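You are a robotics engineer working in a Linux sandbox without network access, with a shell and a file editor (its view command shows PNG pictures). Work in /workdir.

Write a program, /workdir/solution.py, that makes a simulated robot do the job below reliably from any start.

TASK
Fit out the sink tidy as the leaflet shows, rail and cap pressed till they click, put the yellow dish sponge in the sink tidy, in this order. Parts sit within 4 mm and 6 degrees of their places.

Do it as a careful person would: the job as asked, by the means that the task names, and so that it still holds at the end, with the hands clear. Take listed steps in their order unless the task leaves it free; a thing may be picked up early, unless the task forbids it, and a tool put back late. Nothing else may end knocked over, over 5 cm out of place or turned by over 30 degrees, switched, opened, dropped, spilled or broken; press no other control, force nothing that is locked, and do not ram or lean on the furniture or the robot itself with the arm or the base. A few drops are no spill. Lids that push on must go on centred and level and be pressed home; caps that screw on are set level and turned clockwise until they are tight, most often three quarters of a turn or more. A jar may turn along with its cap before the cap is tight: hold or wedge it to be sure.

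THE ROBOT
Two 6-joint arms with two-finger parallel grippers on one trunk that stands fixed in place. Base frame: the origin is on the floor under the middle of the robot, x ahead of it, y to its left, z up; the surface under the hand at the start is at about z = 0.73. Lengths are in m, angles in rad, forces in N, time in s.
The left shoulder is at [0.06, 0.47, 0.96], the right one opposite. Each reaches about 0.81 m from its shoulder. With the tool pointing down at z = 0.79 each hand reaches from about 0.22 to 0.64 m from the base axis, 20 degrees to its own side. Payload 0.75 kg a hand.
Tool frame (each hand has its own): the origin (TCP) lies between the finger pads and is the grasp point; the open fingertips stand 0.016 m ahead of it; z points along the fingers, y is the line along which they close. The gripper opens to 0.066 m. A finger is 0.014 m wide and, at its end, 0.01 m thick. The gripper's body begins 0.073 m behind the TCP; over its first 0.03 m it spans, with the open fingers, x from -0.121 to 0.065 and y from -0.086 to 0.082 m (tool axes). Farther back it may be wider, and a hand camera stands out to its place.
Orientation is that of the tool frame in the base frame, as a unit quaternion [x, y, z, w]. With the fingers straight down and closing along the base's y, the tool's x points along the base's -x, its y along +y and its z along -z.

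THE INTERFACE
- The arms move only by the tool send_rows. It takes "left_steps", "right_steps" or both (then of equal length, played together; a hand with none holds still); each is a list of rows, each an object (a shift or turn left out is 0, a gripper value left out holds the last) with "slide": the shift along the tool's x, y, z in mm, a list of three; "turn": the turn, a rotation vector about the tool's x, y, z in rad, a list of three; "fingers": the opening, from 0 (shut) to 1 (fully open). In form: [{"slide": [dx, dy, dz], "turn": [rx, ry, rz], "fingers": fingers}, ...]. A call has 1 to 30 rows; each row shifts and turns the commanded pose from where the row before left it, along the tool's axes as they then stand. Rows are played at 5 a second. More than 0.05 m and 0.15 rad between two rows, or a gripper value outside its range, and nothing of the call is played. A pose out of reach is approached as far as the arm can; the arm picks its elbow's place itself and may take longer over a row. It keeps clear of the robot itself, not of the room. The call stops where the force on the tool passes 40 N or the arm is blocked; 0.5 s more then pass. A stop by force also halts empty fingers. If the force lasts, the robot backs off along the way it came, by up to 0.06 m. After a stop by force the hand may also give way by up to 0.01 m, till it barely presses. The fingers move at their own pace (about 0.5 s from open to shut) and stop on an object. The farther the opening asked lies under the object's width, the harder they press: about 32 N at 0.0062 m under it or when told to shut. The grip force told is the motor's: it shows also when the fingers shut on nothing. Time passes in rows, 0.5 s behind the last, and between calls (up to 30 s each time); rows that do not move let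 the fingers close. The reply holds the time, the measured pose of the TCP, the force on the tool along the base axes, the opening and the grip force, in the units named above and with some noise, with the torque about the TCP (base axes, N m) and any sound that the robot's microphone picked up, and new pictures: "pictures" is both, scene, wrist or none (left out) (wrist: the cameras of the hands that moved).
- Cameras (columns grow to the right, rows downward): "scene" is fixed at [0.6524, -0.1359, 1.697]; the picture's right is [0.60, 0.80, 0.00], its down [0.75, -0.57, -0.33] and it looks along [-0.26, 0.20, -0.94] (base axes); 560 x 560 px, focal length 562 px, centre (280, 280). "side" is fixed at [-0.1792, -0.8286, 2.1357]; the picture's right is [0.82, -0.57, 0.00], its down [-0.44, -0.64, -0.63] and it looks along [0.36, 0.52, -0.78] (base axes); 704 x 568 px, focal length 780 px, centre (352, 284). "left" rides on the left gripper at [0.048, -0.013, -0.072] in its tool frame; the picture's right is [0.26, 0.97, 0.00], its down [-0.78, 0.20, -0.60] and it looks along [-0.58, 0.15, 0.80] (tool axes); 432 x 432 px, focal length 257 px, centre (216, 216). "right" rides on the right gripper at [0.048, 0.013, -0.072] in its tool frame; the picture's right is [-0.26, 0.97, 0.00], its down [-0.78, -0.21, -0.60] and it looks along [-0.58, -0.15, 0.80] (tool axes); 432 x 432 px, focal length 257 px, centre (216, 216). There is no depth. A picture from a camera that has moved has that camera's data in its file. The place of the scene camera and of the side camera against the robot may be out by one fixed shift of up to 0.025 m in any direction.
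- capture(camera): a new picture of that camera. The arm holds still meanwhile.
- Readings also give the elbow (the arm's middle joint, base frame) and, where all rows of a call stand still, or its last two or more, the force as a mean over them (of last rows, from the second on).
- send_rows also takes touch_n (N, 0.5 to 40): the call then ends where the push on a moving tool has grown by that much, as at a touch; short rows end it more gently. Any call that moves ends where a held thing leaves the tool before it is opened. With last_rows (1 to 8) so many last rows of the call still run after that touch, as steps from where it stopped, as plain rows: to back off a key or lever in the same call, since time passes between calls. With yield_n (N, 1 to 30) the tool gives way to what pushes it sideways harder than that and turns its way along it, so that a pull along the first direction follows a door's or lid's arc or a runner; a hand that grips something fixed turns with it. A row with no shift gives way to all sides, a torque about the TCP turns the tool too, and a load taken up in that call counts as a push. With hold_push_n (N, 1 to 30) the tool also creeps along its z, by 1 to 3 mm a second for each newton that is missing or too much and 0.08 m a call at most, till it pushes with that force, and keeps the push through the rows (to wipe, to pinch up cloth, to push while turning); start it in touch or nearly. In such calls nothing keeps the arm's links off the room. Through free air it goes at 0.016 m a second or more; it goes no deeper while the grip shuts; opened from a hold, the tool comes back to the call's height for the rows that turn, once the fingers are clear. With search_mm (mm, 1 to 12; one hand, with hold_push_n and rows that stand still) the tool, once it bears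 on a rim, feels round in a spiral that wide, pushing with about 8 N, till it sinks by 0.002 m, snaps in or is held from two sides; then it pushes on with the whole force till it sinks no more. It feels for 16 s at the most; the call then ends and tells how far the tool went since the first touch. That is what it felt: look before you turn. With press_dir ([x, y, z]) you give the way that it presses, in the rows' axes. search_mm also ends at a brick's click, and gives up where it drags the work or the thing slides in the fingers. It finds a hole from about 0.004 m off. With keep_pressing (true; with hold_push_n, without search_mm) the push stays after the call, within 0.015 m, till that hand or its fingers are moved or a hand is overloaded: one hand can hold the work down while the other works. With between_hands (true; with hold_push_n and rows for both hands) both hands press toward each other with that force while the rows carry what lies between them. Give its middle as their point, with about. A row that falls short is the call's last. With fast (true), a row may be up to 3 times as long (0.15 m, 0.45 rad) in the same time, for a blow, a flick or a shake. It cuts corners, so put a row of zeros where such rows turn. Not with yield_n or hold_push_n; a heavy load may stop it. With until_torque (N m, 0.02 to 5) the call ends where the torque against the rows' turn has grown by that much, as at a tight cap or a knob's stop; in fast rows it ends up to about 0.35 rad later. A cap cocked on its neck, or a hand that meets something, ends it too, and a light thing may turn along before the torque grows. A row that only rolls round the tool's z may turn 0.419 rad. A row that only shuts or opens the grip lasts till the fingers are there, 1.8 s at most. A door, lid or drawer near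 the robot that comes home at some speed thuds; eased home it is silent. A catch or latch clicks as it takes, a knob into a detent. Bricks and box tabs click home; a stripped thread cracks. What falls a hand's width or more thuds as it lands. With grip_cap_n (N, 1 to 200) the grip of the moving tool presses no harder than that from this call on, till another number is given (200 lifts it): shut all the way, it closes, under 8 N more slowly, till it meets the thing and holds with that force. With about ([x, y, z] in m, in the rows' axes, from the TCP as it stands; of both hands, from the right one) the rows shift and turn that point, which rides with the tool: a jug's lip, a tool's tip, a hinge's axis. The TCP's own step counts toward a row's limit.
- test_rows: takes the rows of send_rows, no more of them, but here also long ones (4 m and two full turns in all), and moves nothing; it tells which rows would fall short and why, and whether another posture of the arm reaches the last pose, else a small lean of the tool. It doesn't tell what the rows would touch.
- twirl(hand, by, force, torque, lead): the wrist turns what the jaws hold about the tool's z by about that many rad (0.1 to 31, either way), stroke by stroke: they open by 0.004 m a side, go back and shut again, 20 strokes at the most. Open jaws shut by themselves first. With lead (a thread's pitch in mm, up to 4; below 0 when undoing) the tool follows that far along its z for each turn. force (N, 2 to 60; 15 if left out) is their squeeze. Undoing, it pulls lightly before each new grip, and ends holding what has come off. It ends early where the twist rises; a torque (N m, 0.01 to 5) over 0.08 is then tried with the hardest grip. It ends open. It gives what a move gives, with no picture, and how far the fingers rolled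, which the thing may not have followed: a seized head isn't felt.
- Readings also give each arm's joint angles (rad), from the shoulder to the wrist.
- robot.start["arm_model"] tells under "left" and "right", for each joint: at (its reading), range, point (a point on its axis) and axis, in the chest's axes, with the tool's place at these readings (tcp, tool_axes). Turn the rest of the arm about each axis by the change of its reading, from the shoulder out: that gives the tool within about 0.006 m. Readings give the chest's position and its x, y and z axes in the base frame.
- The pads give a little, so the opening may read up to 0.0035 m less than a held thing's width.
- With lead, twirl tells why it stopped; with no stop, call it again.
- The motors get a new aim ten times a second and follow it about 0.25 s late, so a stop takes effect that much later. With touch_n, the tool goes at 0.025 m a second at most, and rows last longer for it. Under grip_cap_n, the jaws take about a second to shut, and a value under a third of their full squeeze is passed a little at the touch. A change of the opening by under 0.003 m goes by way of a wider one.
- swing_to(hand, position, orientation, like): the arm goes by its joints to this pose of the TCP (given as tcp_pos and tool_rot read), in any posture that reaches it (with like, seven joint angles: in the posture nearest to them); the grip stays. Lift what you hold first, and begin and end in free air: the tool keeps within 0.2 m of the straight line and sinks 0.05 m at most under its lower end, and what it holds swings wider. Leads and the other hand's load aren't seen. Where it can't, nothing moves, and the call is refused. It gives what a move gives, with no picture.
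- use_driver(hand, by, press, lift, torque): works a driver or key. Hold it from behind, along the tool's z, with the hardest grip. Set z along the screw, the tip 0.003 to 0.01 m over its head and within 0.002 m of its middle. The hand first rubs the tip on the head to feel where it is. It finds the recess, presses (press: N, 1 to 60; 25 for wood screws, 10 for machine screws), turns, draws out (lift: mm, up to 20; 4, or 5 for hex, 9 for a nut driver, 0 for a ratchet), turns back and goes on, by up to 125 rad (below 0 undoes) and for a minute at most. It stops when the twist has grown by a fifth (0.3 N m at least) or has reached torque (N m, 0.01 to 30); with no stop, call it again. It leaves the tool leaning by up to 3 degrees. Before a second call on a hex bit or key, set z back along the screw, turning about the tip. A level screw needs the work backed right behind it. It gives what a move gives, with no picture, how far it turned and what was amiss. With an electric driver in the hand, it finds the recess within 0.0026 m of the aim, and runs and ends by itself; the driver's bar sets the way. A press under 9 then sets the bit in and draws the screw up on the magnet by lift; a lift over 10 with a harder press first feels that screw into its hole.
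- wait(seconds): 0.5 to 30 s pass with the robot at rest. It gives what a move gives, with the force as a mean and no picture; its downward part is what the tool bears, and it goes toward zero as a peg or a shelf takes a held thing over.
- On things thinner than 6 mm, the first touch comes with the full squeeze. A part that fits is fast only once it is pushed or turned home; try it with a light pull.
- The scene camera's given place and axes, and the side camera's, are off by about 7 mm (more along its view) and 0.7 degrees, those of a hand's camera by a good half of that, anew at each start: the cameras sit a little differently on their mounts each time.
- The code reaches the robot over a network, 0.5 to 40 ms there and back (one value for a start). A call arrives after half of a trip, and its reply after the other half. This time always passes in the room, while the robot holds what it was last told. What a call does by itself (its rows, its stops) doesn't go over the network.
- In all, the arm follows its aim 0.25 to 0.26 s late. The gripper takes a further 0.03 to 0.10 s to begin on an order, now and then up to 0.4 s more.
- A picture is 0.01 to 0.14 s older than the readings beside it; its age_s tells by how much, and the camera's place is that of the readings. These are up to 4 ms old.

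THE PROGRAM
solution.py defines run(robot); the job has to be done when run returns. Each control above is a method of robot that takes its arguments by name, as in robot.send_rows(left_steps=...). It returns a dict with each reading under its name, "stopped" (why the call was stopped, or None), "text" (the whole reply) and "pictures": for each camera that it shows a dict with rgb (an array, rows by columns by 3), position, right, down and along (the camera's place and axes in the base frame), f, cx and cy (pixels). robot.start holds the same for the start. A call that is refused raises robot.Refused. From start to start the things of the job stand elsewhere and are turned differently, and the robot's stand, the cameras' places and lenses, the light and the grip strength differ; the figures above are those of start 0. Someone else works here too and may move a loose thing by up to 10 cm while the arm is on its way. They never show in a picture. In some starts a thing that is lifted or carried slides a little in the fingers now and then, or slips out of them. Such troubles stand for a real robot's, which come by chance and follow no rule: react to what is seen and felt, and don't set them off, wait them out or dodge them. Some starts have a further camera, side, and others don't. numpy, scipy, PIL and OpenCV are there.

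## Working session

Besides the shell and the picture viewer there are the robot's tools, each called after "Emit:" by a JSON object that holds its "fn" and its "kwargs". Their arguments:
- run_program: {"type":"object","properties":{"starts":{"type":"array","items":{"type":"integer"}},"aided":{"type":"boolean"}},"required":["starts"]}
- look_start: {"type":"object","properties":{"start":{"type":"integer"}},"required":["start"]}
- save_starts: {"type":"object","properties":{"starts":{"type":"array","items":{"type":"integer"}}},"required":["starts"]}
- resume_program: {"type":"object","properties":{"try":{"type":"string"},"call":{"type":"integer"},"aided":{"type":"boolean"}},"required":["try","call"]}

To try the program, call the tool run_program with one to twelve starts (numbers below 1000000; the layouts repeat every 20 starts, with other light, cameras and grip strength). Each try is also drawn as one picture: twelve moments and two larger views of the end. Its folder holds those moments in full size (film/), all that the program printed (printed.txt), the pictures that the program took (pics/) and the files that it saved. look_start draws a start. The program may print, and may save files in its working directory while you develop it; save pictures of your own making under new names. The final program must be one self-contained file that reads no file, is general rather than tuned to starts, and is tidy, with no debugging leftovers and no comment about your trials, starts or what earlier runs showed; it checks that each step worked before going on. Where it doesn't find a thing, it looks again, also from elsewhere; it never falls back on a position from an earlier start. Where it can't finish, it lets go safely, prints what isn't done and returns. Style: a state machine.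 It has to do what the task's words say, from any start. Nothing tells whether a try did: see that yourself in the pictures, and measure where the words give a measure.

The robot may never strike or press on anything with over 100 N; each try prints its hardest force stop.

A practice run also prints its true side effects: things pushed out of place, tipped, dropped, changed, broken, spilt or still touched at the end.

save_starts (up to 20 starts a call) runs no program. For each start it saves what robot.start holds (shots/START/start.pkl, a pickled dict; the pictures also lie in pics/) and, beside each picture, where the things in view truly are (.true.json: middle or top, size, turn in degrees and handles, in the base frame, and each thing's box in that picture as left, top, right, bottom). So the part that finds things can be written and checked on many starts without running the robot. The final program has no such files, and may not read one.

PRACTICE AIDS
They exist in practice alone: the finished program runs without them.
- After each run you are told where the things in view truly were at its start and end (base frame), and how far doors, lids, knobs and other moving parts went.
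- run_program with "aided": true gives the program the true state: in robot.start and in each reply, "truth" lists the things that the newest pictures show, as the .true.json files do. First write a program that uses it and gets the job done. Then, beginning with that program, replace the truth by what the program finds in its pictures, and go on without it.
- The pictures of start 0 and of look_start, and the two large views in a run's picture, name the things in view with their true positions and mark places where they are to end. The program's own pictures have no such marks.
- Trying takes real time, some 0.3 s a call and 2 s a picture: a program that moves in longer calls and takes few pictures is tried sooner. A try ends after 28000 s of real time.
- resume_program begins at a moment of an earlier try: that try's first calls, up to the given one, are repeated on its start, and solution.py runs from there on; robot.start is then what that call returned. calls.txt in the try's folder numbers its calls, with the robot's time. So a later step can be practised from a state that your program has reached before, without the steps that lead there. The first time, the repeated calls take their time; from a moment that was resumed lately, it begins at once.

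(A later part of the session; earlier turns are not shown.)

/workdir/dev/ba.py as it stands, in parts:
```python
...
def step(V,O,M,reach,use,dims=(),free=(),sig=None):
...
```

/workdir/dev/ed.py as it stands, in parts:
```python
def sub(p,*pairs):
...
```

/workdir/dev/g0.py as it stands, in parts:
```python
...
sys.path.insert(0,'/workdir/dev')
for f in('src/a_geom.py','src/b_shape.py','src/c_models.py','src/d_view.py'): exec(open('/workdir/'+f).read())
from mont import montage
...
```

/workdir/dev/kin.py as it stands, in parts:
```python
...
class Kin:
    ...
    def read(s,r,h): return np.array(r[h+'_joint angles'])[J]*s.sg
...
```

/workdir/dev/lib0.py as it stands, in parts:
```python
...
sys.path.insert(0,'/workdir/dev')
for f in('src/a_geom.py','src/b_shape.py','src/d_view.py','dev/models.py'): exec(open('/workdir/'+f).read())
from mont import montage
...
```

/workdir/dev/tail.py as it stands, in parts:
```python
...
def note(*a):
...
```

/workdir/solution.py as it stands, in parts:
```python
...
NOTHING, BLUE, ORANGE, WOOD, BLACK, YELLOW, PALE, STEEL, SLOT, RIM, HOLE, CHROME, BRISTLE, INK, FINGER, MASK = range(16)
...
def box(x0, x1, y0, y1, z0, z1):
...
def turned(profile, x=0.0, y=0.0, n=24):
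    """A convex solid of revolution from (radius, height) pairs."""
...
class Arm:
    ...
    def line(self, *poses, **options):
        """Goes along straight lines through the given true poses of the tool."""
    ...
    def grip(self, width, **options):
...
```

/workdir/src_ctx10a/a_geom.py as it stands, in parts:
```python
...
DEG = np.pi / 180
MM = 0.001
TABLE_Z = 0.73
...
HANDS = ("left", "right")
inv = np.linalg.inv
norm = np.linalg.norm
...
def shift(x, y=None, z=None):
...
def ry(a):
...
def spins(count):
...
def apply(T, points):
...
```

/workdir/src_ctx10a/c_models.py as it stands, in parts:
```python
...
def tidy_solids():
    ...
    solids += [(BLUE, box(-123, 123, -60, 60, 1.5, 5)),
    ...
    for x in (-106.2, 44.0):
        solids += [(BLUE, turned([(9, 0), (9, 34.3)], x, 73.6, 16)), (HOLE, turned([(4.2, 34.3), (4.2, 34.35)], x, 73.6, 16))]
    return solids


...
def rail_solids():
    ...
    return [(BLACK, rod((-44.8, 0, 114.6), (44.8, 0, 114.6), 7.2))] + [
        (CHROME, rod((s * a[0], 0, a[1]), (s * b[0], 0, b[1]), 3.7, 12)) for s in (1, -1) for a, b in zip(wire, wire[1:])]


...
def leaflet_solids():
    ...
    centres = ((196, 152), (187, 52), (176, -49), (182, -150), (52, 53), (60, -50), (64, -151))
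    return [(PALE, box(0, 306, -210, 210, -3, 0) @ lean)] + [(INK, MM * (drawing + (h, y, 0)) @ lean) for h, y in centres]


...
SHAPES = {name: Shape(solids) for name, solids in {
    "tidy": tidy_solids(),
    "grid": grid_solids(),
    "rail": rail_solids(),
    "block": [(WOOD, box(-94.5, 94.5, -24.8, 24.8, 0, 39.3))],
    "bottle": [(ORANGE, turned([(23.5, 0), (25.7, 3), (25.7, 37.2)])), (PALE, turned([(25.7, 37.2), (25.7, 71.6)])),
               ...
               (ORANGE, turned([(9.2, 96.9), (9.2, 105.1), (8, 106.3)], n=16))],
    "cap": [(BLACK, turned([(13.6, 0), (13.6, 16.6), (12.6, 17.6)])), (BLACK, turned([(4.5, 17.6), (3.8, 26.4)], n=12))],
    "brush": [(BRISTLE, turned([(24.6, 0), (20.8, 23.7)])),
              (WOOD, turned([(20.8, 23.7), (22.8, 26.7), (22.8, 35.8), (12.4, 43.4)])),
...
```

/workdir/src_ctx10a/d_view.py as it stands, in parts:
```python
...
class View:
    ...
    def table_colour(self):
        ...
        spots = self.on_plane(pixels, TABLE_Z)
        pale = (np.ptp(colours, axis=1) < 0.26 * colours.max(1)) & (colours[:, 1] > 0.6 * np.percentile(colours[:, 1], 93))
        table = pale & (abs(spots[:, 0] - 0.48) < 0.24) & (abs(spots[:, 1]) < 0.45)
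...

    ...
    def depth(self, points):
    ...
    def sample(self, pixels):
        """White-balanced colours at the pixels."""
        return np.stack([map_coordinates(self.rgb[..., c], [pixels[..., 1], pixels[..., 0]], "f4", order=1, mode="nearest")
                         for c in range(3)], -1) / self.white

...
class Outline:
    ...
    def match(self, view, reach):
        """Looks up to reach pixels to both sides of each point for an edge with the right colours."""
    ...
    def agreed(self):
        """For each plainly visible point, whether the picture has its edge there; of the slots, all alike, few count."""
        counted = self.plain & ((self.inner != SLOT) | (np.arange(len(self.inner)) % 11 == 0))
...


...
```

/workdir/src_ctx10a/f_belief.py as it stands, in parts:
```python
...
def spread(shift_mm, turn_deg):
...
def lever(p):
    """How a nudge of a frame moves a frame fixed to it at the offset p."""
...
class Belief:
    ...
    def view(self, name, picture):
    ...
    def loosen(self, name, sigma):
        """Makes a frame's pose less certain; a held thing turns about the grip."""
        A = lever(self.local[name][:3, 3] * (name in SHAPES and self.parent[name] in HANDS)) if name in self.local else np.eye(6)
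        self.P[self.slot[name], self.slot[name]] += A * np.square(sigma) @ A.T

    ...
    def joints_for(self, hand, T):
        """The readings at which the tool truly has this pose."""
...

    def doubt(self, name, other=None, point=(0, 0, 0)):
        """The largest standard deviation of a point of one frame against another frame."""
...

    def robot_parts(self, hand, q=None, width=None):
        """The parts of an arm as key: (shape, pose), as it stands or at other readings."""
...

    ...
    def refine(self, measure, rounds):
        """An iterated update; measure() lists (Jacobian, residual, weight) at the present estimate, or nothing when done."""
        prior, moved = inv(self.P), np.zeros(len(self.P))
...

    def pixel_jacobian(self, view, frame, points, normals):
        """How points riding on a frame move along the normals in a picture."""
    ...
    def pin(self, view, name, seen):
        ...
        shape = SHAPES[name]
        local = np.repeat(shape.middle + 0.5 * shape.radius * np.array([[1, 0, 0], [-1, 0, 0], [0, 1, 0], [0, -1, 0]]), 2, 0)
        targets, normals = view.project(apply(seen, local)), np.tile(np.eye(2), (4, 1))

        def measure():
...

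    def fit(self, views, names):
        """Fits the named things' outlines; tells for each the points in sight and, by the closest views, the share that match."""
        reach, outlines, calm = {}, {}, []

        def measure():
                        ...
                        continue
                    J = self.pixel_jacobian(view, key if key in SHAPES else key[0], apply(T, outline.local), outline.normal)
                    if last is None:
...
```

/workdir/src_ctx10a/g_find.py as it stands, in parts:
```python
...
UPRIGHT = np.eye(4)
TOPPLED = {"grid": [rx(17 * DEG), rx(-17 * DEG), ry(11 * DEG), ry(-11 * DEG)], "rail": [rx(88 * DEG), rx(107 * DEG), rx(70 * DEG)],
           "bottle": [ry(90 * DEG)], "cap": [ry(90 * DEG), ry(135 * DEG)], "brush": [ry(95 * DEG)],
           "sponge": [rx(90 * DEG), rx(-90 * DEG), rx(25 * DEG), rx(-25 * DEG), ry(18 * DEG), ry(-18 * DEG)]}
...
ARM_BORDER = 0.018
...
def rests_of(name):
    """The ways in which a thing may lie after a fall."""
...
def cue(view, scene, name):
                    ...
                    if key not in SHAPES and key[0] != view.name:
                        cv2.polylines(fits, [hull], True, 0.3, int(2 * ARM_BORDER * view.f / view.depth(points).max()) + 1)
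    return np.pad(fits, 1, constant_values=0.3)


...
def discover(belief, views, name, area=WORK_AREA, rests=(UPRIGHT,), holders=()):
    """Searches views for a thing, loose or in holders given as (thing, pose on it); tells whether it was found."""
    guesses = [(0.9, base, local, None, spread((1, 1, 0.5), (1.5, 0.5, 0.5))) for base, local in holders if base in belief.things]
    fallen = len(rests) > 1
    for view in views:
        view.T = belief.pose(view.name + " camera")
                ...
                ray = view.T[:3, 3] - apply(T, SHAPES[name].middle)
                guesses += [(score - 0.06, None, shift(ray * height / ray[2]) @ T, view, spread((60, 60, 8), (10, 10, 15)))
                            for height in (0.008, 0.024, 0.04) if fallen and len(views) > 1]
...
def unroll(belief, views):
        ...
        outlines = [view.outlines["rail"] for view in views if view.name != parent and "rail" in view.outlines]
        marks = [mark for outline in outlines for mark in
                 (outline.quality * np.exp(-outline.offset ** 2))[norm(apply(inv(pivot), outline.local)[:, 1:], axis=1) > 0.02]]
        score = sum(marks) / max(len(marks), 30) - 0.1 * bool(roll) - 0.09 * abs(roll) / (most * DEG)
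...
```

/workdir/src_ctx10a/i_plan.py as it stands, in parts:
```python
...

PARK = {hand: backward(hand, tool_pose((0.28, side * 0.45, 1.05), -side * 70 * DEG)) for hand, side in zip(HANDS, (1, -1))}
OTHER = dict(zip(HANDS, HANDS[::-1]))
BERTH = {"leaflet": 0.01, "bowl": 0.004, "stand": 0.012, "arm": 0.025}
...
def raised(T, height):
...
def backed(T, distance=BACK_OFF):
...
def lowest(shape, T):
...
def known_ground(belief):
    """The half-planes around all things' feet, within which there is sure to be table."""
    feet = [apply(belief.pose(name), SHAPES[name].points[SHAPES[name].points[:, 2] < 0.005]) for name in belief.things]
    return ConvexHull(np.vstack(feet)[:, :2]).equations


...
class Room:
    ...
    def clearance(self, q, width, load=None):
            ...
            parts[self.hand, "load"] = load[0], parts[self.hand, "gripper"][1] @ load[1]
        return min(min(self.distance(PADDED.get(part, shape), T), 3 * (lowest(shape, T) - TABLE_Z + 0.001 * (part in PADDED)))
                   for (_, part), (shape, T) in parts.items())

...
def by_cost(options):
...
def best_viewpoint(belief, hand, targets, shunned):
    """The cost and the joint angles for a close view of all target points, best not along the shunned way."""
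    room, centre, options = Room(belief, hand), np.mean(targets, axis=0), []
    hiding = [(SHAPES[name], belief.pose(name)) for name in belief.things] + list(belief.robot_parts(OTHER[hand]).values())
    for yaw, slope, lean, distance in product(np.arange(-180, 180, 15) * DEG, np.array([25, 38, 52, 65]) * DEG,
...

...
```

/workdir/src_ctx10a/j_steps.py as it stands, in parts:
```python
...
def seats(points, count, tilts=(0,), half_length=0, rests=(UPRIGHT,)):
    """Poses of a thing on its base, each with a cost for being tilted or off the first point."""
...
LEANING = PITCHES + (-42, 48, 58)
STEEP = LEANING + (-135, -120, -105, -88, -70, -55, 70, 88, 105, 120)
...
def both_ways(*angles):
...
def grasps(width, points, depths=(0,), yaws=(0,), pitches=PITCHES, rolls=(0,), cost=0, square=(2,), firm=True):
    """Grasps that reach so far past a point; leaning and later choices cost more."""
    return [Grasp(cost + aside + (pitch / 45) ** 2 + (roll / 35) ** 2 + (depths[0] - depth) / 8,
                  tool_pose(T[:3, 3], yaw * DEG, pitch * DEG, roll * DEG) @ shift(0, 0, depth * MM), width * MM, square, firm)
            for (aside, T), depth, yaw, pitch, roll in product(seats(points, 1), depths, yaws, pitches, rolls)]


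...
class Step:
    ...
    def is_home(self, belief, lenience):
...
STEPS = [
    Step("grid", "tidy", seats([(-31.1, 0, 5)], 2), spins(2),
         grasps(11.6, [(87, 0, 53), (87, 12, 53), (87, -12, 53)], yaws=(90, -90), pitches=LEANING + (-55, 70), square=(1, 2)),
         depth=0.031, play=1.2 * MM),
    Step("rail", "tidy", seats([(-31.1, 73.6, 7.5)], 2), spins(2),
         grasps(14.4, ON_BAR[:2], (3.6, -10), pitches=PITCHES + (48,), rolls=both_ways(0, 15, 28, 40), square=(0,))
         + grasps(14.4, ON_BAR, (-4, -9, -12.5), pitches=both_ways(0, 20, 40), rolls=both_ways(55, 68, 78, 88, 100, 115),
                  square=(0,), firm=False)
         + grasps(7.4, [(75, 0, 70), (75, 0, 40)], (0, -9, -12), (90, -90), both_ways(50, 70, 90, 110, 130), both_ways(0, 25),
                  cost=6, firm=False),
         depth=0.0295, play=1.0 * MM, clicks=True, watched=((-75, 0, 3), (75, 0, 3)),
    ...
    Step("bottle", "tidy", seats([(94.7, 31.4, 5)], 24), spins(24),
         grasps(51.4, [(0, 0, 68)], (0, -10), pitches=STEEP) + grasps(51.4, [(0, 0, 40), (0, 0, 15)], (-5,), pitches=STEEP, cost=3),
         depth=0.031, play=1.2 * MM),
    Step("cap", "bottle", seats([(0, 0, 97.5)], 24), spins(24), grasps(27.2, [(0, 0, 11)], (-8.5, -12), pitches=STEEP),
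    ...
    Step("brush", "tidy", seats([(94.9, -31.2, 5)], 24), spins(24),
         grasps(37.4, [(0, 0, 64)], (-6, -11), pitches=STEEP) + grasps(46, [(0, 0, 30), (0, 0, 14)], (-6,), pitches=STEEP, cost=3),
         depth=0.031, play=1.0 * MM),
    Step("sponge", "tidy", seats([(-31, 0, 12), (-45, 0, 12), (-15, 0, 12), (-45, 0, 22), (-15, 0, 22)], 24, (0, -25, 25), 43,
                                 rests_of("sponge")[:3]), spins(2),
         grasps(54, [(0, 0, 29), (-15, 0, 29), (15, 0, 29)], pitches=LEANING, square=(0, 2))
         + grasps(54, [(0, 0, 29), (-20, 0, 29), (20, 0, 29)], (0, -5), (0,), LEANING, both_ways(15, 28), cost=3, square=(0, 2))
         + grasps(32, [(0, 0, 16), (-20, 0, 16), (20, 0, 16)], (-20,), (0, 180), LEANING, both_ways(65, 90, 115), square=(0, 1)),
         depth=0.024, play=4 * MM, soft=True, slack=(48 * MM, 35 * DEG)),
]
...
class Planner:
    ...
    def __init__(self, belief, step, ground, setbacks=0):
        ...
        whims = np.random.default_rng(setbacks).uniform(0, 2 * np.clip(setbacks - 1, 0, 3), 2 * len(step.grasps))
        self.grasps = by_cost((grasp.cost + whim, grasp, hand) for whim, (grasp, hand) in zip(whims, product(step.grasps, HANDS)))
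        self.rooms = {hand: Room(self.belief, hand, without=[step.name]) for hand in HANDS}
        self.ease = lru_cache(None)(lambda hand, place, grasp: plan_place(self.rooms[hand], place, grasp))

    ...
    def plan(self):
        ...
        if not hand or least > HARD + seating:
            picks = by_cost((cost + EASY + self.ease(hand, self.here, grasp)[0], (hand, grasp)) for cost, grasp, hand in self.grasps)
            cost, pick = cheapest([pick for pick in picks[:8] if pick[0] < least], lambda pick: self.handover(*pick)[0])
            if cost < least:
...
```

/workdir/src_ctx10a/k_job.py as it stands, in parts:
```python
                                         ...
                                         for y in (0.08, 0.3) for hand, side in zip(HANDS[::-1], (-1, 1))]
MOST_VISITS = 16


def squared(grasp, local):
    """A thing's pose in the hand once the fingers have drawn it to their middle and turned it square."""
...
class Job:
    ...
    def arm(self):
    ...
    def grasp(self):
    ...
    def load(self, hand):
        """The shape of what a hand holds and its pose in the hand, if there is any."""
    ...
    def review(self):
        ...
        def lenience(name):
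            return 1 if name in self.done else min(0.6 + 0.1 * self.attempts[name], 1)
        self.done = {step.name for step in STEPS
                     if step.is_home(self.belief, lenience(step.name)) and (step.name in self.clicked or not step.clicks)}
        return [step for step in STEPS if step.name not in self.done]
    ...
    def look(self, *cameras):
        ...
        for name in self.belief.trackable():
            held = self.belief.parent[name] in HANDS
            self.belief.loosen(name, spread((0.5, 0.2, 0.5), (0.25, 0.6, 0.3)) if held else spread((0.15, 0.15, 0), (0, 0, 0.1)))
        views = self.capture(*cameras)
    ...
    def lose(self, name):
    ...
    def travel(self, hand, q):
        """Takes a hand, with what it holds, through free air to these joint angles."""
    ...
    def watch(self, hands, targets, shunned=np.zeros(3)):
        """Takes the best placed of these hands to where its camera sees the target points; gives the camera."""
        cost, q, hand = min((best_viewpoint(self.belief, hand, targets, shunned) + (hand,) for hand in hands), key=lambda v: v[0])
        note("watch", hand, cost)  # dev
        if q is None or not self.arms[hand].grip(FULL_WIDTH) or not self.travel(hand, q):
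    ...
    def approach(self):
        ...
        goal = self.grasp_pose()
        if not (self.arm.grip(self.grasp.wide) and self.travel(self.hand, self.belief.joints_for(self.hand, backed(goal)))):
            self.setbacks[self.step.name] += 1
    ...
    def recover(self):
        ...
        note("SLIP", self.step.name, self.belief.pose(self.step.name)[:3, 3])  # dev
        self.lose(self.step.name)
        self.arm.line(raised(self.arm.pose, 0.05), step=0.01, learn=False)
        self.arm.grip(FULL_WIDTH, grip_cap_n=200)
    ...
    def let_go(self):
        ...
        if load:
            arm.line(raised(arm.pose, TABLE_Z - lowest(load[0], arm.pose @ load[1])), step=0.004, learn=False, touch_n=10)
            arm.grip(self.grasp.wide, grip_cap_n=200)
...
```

```bash
cd /workdir && cp solution.py /tmp/before_final.py && python3 - <<'E'
exec(open('dev/ed.py').read())
sub('src/c_models.py',
 ("(BLUE, turned([(9, 0), (9, 34.3)], x, 73.6, 16)), (HOLE,", "(BLUE, turned([(9, 0), (9, 34.3)], x, 73.6, 16)),\n                   (HOLE,"),
 ("3.7, 12)) for s in (1, -1) for a, b", "3.7, 12))\n        for s in (1, -1) for a, b"),
 ("    return [(PALE, box(0, 306, -210, 210, -3, 0) @ lean)] + [(INK, MM * (drawing + (h, y, 0)) @ lean) for h, y in centres]",
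  "    return ([(PALE, box(0, 306, -210, 210, -3, 0) @ lean)]\n            + [(INK, MM * (drawing + (h, y, 0)) @ lean) for h, y in centres])"),
 ("(12.6, 17.6)])), (BLACK,", "(12.6, 17.6)])),\n            (BLACK,"))
sub('src/d_view.py',
 ("        pale = (np.ptp(colours, axis=1) < 0.26 * colours.max(1)) & (colours[:, 1] > 0.6 * np.percentile(colours[:, 1], 93))",
  "        bright = colours[:, 1] > 0.6 * np.percentile(colours[:, 1], 93)\n        pale = bright & (np.ptp(colours, axis=1) < 0.26 * colours.max(1))"),
 ("""        return np.stack([map_coordinates(self.rgb[..., c], [pixels[..., 1], pixels[..., 0]], "f4", order=1, mode="nearest")""",
  """        spots = [pixels[..., 1], pixels[..., 0]]\n        return np.stack([map_coordinates(self.rgb[..., c], spots, "f4", order=1, mode="nearest")"""),
 ("For each plainly visible point, whether the picture has its edge there; of the slots, all alike, few count.",
  "Whether the picture has an edge at each plainly visible point; of the slots, all alike, few count."))
sub('src/f_belief.py',
 ("        A = lever(self.local[name][:3, 3] * (name in SHAPES and self.parent[name] in HANDS)) if name in self.local else np.eye(6)",
  "        held = name in SHAPES and self.parent[name] in HANDS\n        A = lever(self.local[name][:3, 3]) if held else np.eye(6)"),
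 ("An iterated update; measure() lists (Jacobian, residual, weight) at the present estimate, or nothing when done.",
  "An iterated update; measure() lists (Jacobian, residual, weight) at the estimate, or nothing when done."),
 ("        local = np.repeat(shape.middle + 0.5 * shape.radius * np.array([[1, 0, 0], [-1, 0, 0], [0, 1, 0], [0, -1, 0]]), 2, 0)",
  "        cross = np.array([[1, 0, 0], [-1, 0, 0], [0, 1, 0], [0, -1, 0]])\n        local = np.repeat(shape.middle + 0.5 * shape.radius * cross, 2, 0)"),
 ("Fits the named things' outlines; tells for each the points in sight and, by the closest views, the share that match.",
  "Fits the named things' outlines; tells for each how many points are in sight and what share of them match."),
 ("                    J = self.pixel_jacobian(view, key if key in SHAPES else key[0], apply(T, outline.local), outline.normal)",
  "                    frame = key if key in SHAPES else key[0]\n                    J = self.pixel_jacobian(view, frame, apply(T, outline.local), outline.normal)"))
s=open('src/f_belief.py').read();i=s.index("    def doubt(");j=s.index("    def robot_parts");body=s[i:j]
open('src/f_belief.py','w').write(s[:i]+s[j:])
import textwrap
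open('dev/tail.py','a').write(textwrap.dedent(body).rstrip()+"\nBelief.doubt = doubt\n")
sub('src/g_find.py',
 ('ry(-11 * DEG)], "rail":', 'ry(-11 * DEG)],\n           "rail":'),
 ("                        cv2.polylines(fits, [hull], True, 0.3, int(2 * ARM_BORDER * view.f / view.depth(points).max()) + 1)",
  "                        border = int(2 * ARM_BORDER * view.f / view.depth(points).max()) + 1\n                        cv2.polylines(fits, [hull], True, 0.3, border)"),
 ("(1.5, 0.5, 0.5))) for base, local in holders", "(1.5, 0.5, 0.5)))\n               for base, local in holders"),
 ("                guesses += [(score - 0.06, None, shift(ray * height / ray[2]) @ T, view, spread((60, 60, 8), (10, 10, 15)))",
  "                guesses += [(score - 0.06, None, shift(ray * height / ray[2]) @ T, view, propped)"),
 ("    fallen = len(rests) > 1\n","    fallen, propped = len(rests) > 1, spread((60, 60, 8), (10, 10, 15))\n"),
 ("""        marks = [mark for outline in outlines for mark in
                 (outline.quality * np.exp(-outline.offset ** 2))[norm(apply(inv(pivot), outline.local)[:, 1:], axis=1) > 0.02]]""",
  """        marks = []
        for outline in outlines:
            off_axis = norm(apply(inv(pivot), outline.local)[:, 1:], axis=1) > 0.02
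            marks.extend((outline.quality * np.exp(-outline.offset ** 2))[off_axis])"""))
sub('src/i_plan.py',
 ("-side * 70 * DEG)) for hand, side", "-side * 70 * DEG))\n        for hand, side"),
 ("PADDED.get(part, shape), T), 3 * (lowest", "PADDED.get(part, shape), T),\n                       3 * (lowest"),
 ("for name in belief.things] + list(belief.robot_parts(OTHER[hand]).values())", "for name in belief.things]\n    hiding += belief.robot_parts(OTHER[hand]).values()"))
sub('src/j_steps.py',
 ("shift(0, 0, depth * MM), width * MM", "shift(0, 0, depth * MM),\n                  width * MM"),
 ("yaws=(90, -90), pitches=LEANING + (-55, 70), square=(1, 2)),", "yaws=(90, -90), pitches=LEANING + (-55, 70),\n                square=(1, 2)),"),
 ("pitches=both_ways(0, 20, 40), rolls=both_ways(55, 68, 78, 88, 100, 115),\n                  square=(0,), firm=False)",
  "pitches=both_ways(0, 20, 40),\n                  rolls=both_ways(55, 68, 78, 88, 100, 115), square=(0,), firm=False)"),
 ("both_ways(50, 70, 90, 110, 130), both_ways(0, 25),\n                  cost=6, firm=False),", "both_ways(50, 70, 90, 110, 130),\n                  both_ways(0, 25), cost=6, firm=False),"),
 ("(0, -10), pitches=STEEP) + grasps(", "(0, -10), pitches=STEEP)\n         + grasps("),
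 ("(-6, -11), pitches=STEEP) + grasps(", "(-6, -11), pitches=STEEP)\n         + grasps("),
 ("""    Step("sponge", "tidy", seats([(-31, 0, 12), (-45, 0, 12), (-15, 0, 12), (-45, 0, 22), (-15, 0, 22)], 24, (0, -25, 25), 43,
                                 rests_of("sponge")[:3]), spins(2),""",
  """    Step("sponge", "tidy", seats([(-31, 0, 12), (-45, 0, 12), (-15, 0, 12), (-45, 0, 22), (-15, 0, 22)], 24,
                                 (0, -25, 25), 43, rests_of("sponge")[:3]), spins(2),"""),
 ("LEANING, both_ways(15, 28), cost=3, square=(0, 2))", "LEANING, both_ways(15, 28),\n                  cost=3, square=(0, 2))"),
 ("LEANING, both_ways(65, 90, 115), square=(0, 1)),", "LEANING, both_ways(65, 90, 115),\n                  square=(0, 1)),"),
 ("by_cost((grasp.cost + whim, grasp, hand) for whim,", "by_cost((grasp.cost + whim, grasp, hand)\n                              for whim,"),
 ("grasp)[0], (hand, grasp)) for cost, grasp, hand in self.grasps)", "grasp)[0], (hand, grasp))\n                            for cost, grasp, hand in self.grasps)"))
sub('src/k_job.py',
 ("""        self.done = {step.name for step in STEPS
                     if step.is_home(self.belief, lenience(step.name)) and (step.name in self.clicked or not step.clicks)}""",
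  """        self.done = {step.name for step in STEPS if step.is_home(self.belief, lenience(step.name))
                     and (step.name in self.clicked or not step.clicks)}"""),
 ("""            held = self.belief.parent[name] in HANDS
            self.belief.loosen(name, spread((0.5, 0.2, 0.5), (0.25, 0.6, 0.3)) if held else spread((0.15, 0.15, 0), (0, 0, 0.1)))""",
  """            self.belief.loosen(name, DRIFT_IN_HAND if self.belief.parent[name] in HANDS else DRIFT_AT_REST)"""),
 ("MOST_VISITS = 16\n","MOST_VISITS = 16\nDRIFT_IN_HAND = spread((0.5, 0.2, 0.5), (0.25, 0.6, 0.3))\nDRIFT_AT_REST = spread((0.15, 0.15, 0), (0, 0, 0.1))\n"),
 ("""        cost, q, hand = min((best_viewpoint(self.belief, hand, targets, shunned) + (hand,) for hand in hands), key=lambda v: v[0])
        note("watch", hand, cost)  # dev""",
  """        _, q, hand = by_cost(best_viewpoint(self.belief, hand, targets, shunned) + (hand,) for hand in hands)[0]
        note("watch", hand, _)  # dev"""),
 ("""        if not (self.arm.grip(self.grasp.wide) and self.travel(self.hand, self.belief.joints_for(self.hand, backed(goal)))):""",
  """        start = self.belief.joints_for(self.hand, backed(goal))
        if not (self.arm.grip(self.grasp.wide) and self.travel(self.hand, start)):"""),
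 ("""            arm.line(raised(arm.pose, TABLE_Z - lowest(load[0], arm.pose @ load[1])), step=0.004, learn=False, touch_n=10)""",
  """            height = lowest(load[0], arm.pose @ load[1]) - TABLE_Z
            arm.line(raised(arm.pose, -height), step=0.004, learn=False, touch_n=10)"""),
 ("""        self.lose(self.step.name)
        self.arm.line(raised(self.arm.pose, 0.05)""", """        print(f"The {self.step.name} slipped out of the fingers.")
        self.lose(self.step.name)
        self.arm.line(raised(self.arm.pose, 0.05)"""))
E
sed -n 1,12p src/a_geom.py; grep -n "def recover" -A8 src/k_job.py; ./build final; awk 'length>120' solution.py; grep -n "def reserve" -A22 solution.py
```

```text
from collections import Counter
from copy import deepcopy
from dataclasses import dataclass, replace
from functools import cached_property, lru_cache
from itertools import product

import cv2
import numpy as np
from scipy.ndimage import distance_transform_edt, map_coordinates, maximum_filter
from scipy.spatial import ConvexHull
from scipy.spatial.transform import Rotation

476:    def recover(self):
477-        """Clears the hand that a thing has slipped out of."""
478-        note("SLIP", self.step.name, self.belief.pose(self.step.name)[:3, 3])  # dev
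479-        print(f"The {self.step.name} slipped out of the fingers.")
480-        self.lose(self.step.name)
481-        self.arm.line(raised(self.arm.pose, 0.05), step=0.01, learn=False)
482-        self.arm.grip(FULL_WIDTH, grip_cap_n=200)
483-        return self.seek
484-
1999 lines
555:    def reserve(self, name, sigma):
556-        if name not in self.slot:
557-            self.slot[name] = slice(len(self.P), len(self.P) + 6)
558-            self.P = np.pad(self.P, (0, 6))
559-        self.P[self.slot[name]] = self.P[:, self.slot[name]] = 0
560-        self.loosen(name, sigma)
561-
562-    def loosen(self, name, sigma):
563-        """Makes a frame's pose less certain; a held thing turns about the grip."""
564-        held = name in SHAPES and self.parent[name] in HANDS
565-        A = lever(self.local[name][:3, 3]) if held else np.eye(6)
566-        self.P[self.slot[name], self.slot[name]] += A * np.square(sigma) @ A.T
567-
568-    def hang(self, name, parent, local, sigma):
569-        self.parent[name], self.local[name] = parent, local.copy()
570-        self.reserve(name, sigma)
571-        if name in SHAPES and name not in self.things:
572-            self.things.append(name)
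573-
574-    def forget(self, name):
575-        if name in self.things:
576-            self.things.remove(name)
577-
```

```bash
cd /workdir && python3 - <<'E'
exec(open('dev/ed.py').read())
s=open('src/a_geom.py').read()
open('src/a_geom.py','w').write('''"""Fits out the sink tidy (grid, rail, bottle, cap, brush) and puts the sponge in it.

The things are found by fitting their outlines in the pictures. One filter keeps their poses together with the flaws
of the arms and cameras, and the state machine Job, at the end of this file, takes, seats and checks one part after
another.
"""

'''+s)
sub('src/k_job.py',("slipped out of the fingers.\")","is no longer in the fingers.\")"))
E
./build final && cp solution.py final_v1.py && ./py dev/q13.py runs/027_start72 2>&1 | tail -3; ./build dev; cat dev/sum.py
```

```text
2006 lines
2098 lines
# sum.py run : one line per start
import sys,glob,re
for d in sorted(glob.glob('/workdir/runs/%s*'%sys.argv[1]),key=lambda d:int(d.split('start')[-1])):
    L=[l.split(None,2) for l in open(d+'/log.txt') if re.match(r'\d+ \d+s',l)];out=[];cur=None;aims=0
    for n,t,x in L:
        w=x.split()
        if w[0]=='STATE':
            if w[1]=='approach' and (w[2],w[3])!=cur: cur=(w[2],w[3]);out.append('| %s/%s'%(w[2][:3],w[3][0]))
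            if w[1]=='aim': aims+=1
            if w[1]=='insert':
                if aims>2: out.append('aim%d'%aims)
                aims=0
            if w[1] in('withdraw','retreat','give_up','offer','hand_off'): out.append('%s@%s'%(w[1].upper(),n))
        elif w[0] in('SLIP','moved'): out.append('%s@%s%s'%(w[0].upper(),n,' '+w[1] if w[0]=='moved' else ''))
        elif w[0]=='STOPPED' and 'left the tool' not in x: out.append('STOP@%s(%s)'%(n,x[30:70].strip()))
        elif w[0]=='RESULT':
            v=[float(a) for a in x[x.index('[')+1:x.index(']')].split()];out.append('%.1f%s'%((v[0]**2+v[1]**2+v[2]**2)**.5,'' if w[2]=='True' else '?'))
        elif w[0]=='press' and w[1]!='4' and 'snap' in x: out.append('F'+w[1])
        elif w[0]=='detour' and (not out or out[-1]!='det'): out.append('det')
        elif w[0]=='ABANDON': out.append('ABANDON')
        elif w[0]=='Traceback': out.append('CRASH')
        elif w[0]=='END': out.append('END %s %s'%(t,w[2]))
    print(d.split('start')[-1],*out)
```

```bash
cd /workdir && cat dev/q13.py | head -30; cat dev/lib.py | head -30; cat py
```

```text
# replay the first seek on all saved first looks; report errors against the truth
exec(open("/workdir/dev/lib.py").read())
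def note(*a): pass
def note_before(*a): pass
def note_after(*a): pass
import re
class J(Job):
    def __init__(s,B,V):
        s.belief,s.V,s.strays,s.misses,s.n=B,V,set(),0,0
    def park(s): s.n+=1; return s.n==1
    def travel(s,*a): return True
    def capture(s,*c): return s.V
dirs=[d for a in sys.argv[1:] for d in sorted(glob.glob('runs/%s*'%a)) if os.path.exists(d+'/look000.pkl')]
for d in dirs:
    s=int(d.split('start')[1]);B,V,_=load_look(d[5:],0,'before')
    if len(V)!=3: continue
    t=time.time();j=J(B,V);r=j.seek();t=time.time()-t
    R=truth(s);out=[]
    for n in THINGS:
        if n not in B.things: out.append(n[:3]+':MISSING');continue
        if n in R:
            e=norm((B.pose(n)[:3,3]-R[n][:3,3])[:2])/MM
            out.append('%s:%.0f%s'%(n[:3],e,'!!!' if e>25 else ''))
    sup=B.fit(V,B.trackable())
    print(d[5:],*out,'| cap',sup.get('cap') and '%d/%.2f'%sup['cap'],'all %.2f'%overall(sup),'%.1fs'%t,flush=True)
import sys,pickle,json,glob,os,time
sys.path.insert(0,'/workdir/dev')
for f in sorted(glob.glob('/workdir/src/*.py')): exec(compile(open(f).read(),f,'exec'))
from mont import montage
np.set_printoptions(precision=2,suppress=True,linewidth=200)
def truth(s):
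    T={};sp={}
    for f in glob.glob(f'/workdir/shots/{s%20}/pics/*.true.json'):
        for t in json.load(open(f))['things']:
            if 'centre' in t and 'yaw' in t: T[t['name']]=on_table(*t['centre'][:2],t['yaw']*DEG)
            if 'corners' in t:
                c=np.array(t['corners']);d=max([c[1]-c[0],c[2]-c[1]],key=norm);sp[t['centre'][1]]=on_table(*t['centre'][:2],np.arctan2(d[1],d[0]))@shift(0,0,.004)
    R=dict(tidy=T['sink tidy']@shift(0,-.008,0),grid=T['drain grid'],bottle=T['soap bottle'],cap=T['soap cap'],brush=T['pot brush'],rail=T['cloth rail']@shift(0,0,.008),block=T['cloth rail'],sponge=sp[min(sp)])

    if 'steel bowl' in T: R['bowl']=T['steel bowl']
    if 'leaflet' in T: R['leaflet']=T['leaflet']@pose(rz(np.pi/2))@shift(-.0965,0,0)
    return R
def shot(s): return pickle.load(open(f'/workdir/shots/{s}/start.pkl','rb'))
def wire(im,v,shape,T,z,col=(0,255,0)):
    P=v.project(apply(T,shape.points));d=v.depth(apply(T,shape.points))
    for a,b in shape.edges:
        if min(d[a],d[b])>.02: cv2.line(im,tuple(np.int32((P[a]+.5)*z)),tuple(np.int32((P[b]+.5)*z)),col,1,cv2.LINE_AA)
def draw(v,z=2,gam=.7):
    im=cv2.resize(np.uint8(255*(v.rgb/255.)**gam),None,fx=z,fy=z,interpolation=cv2.INTER_CUBIC)
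    for o in getattr(v,'outlines',{}).values():
        for p,q,w in zip(o.pixel,o.target,o.quality):
            P=lambda p:tuple(np.int32(((p+.5)*z-.5)*8))
            if w>0: cv2.line(im,P(p),P(q),(255,255,0),1,cv2.LINE_AA,3)
            cv2.circle(im,P(p),7,(0,255,0) if w>0 else (255,0,0),-1,cv2.LINE_AA,3)
    return im
#!/bin/bash
export MALLOC_MMAP_THRESHOLD_=1000000000 MALLOC_TRIM_THRESHOLD_=2000000000 OPENBLAS_NUM_THREADS=1 PYTHONPATH=/workdir/dev:$PYTHONPATH
exec python3 "$@"
```

```bash
cd /workdir && ./py dev/q13.py 027_start7 2>&1 | tail -9; ls runs | tail -15; ls runs/027_start72 | head
```

```text
027_start72 lea:13 tid:3 blo:3 rai:3 spo:3 bow:1 gri:2 bot:2 bru:2 cap:2 | cap 65/1.00 all 0.96 3.8s
027_start73 lea:2 tid:3 blo:3 rai:3 spo:1 bow:5 gri:2 bot:4 bru:4 cap:5 | cap 60/1.00 all 0.96 4.0s
027_start74 tid:3 blo:2 rai:2 spo:3 gri:2 bot:2 bru:2 cap:2 | cap 70/1.00 all 0.95 3.8s
027_start75 lea:17 tid:5 blo:4 rai:4 spo:4 bow:8 gri:4 bot:4 bru:4 cap:4 | cap 68/1.00 all 0.96 3.1s
027_start76 lea:9 tid:1 blo:1 rai:1 spo:1 bow:5 gri:1 bot:1 bru:0 cap:1 | cap 52/1.00 all 0.96 3.9s
027_start77 lea:14 tid:1 blo:2 rai:2 spo:3 bow:3 gri:1 bot:3 bru:4 cap:3 | cap 68/1.00 all 0.96 3.8s
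027_start78 lea:13 tid:2 blo:3 rai:3 spo:3 bow:8 gri:3 bot:3 bru:3 cap:2 | cap 49/1.00 all 0.97 3.7s
027_start79 tid:2 blo:3 rai:3 spo:4 bow:0 gri:3 bot:2 bru:2 cap:2 | cap 66/1.00 all 0.94 3.9s
026_start70
026_start71
027_start72
027_start73
027_start74
027_start75
027_start76
027_start77
027_start78
027_start79
027_start83
027_start86
027_start88
027_start91
028_start75
calls.pkl
calls.txt
film
film.png
log.txt
look000.pkl
look001.pkl
look002.pkl
look003.pkl
look004.pkl
```

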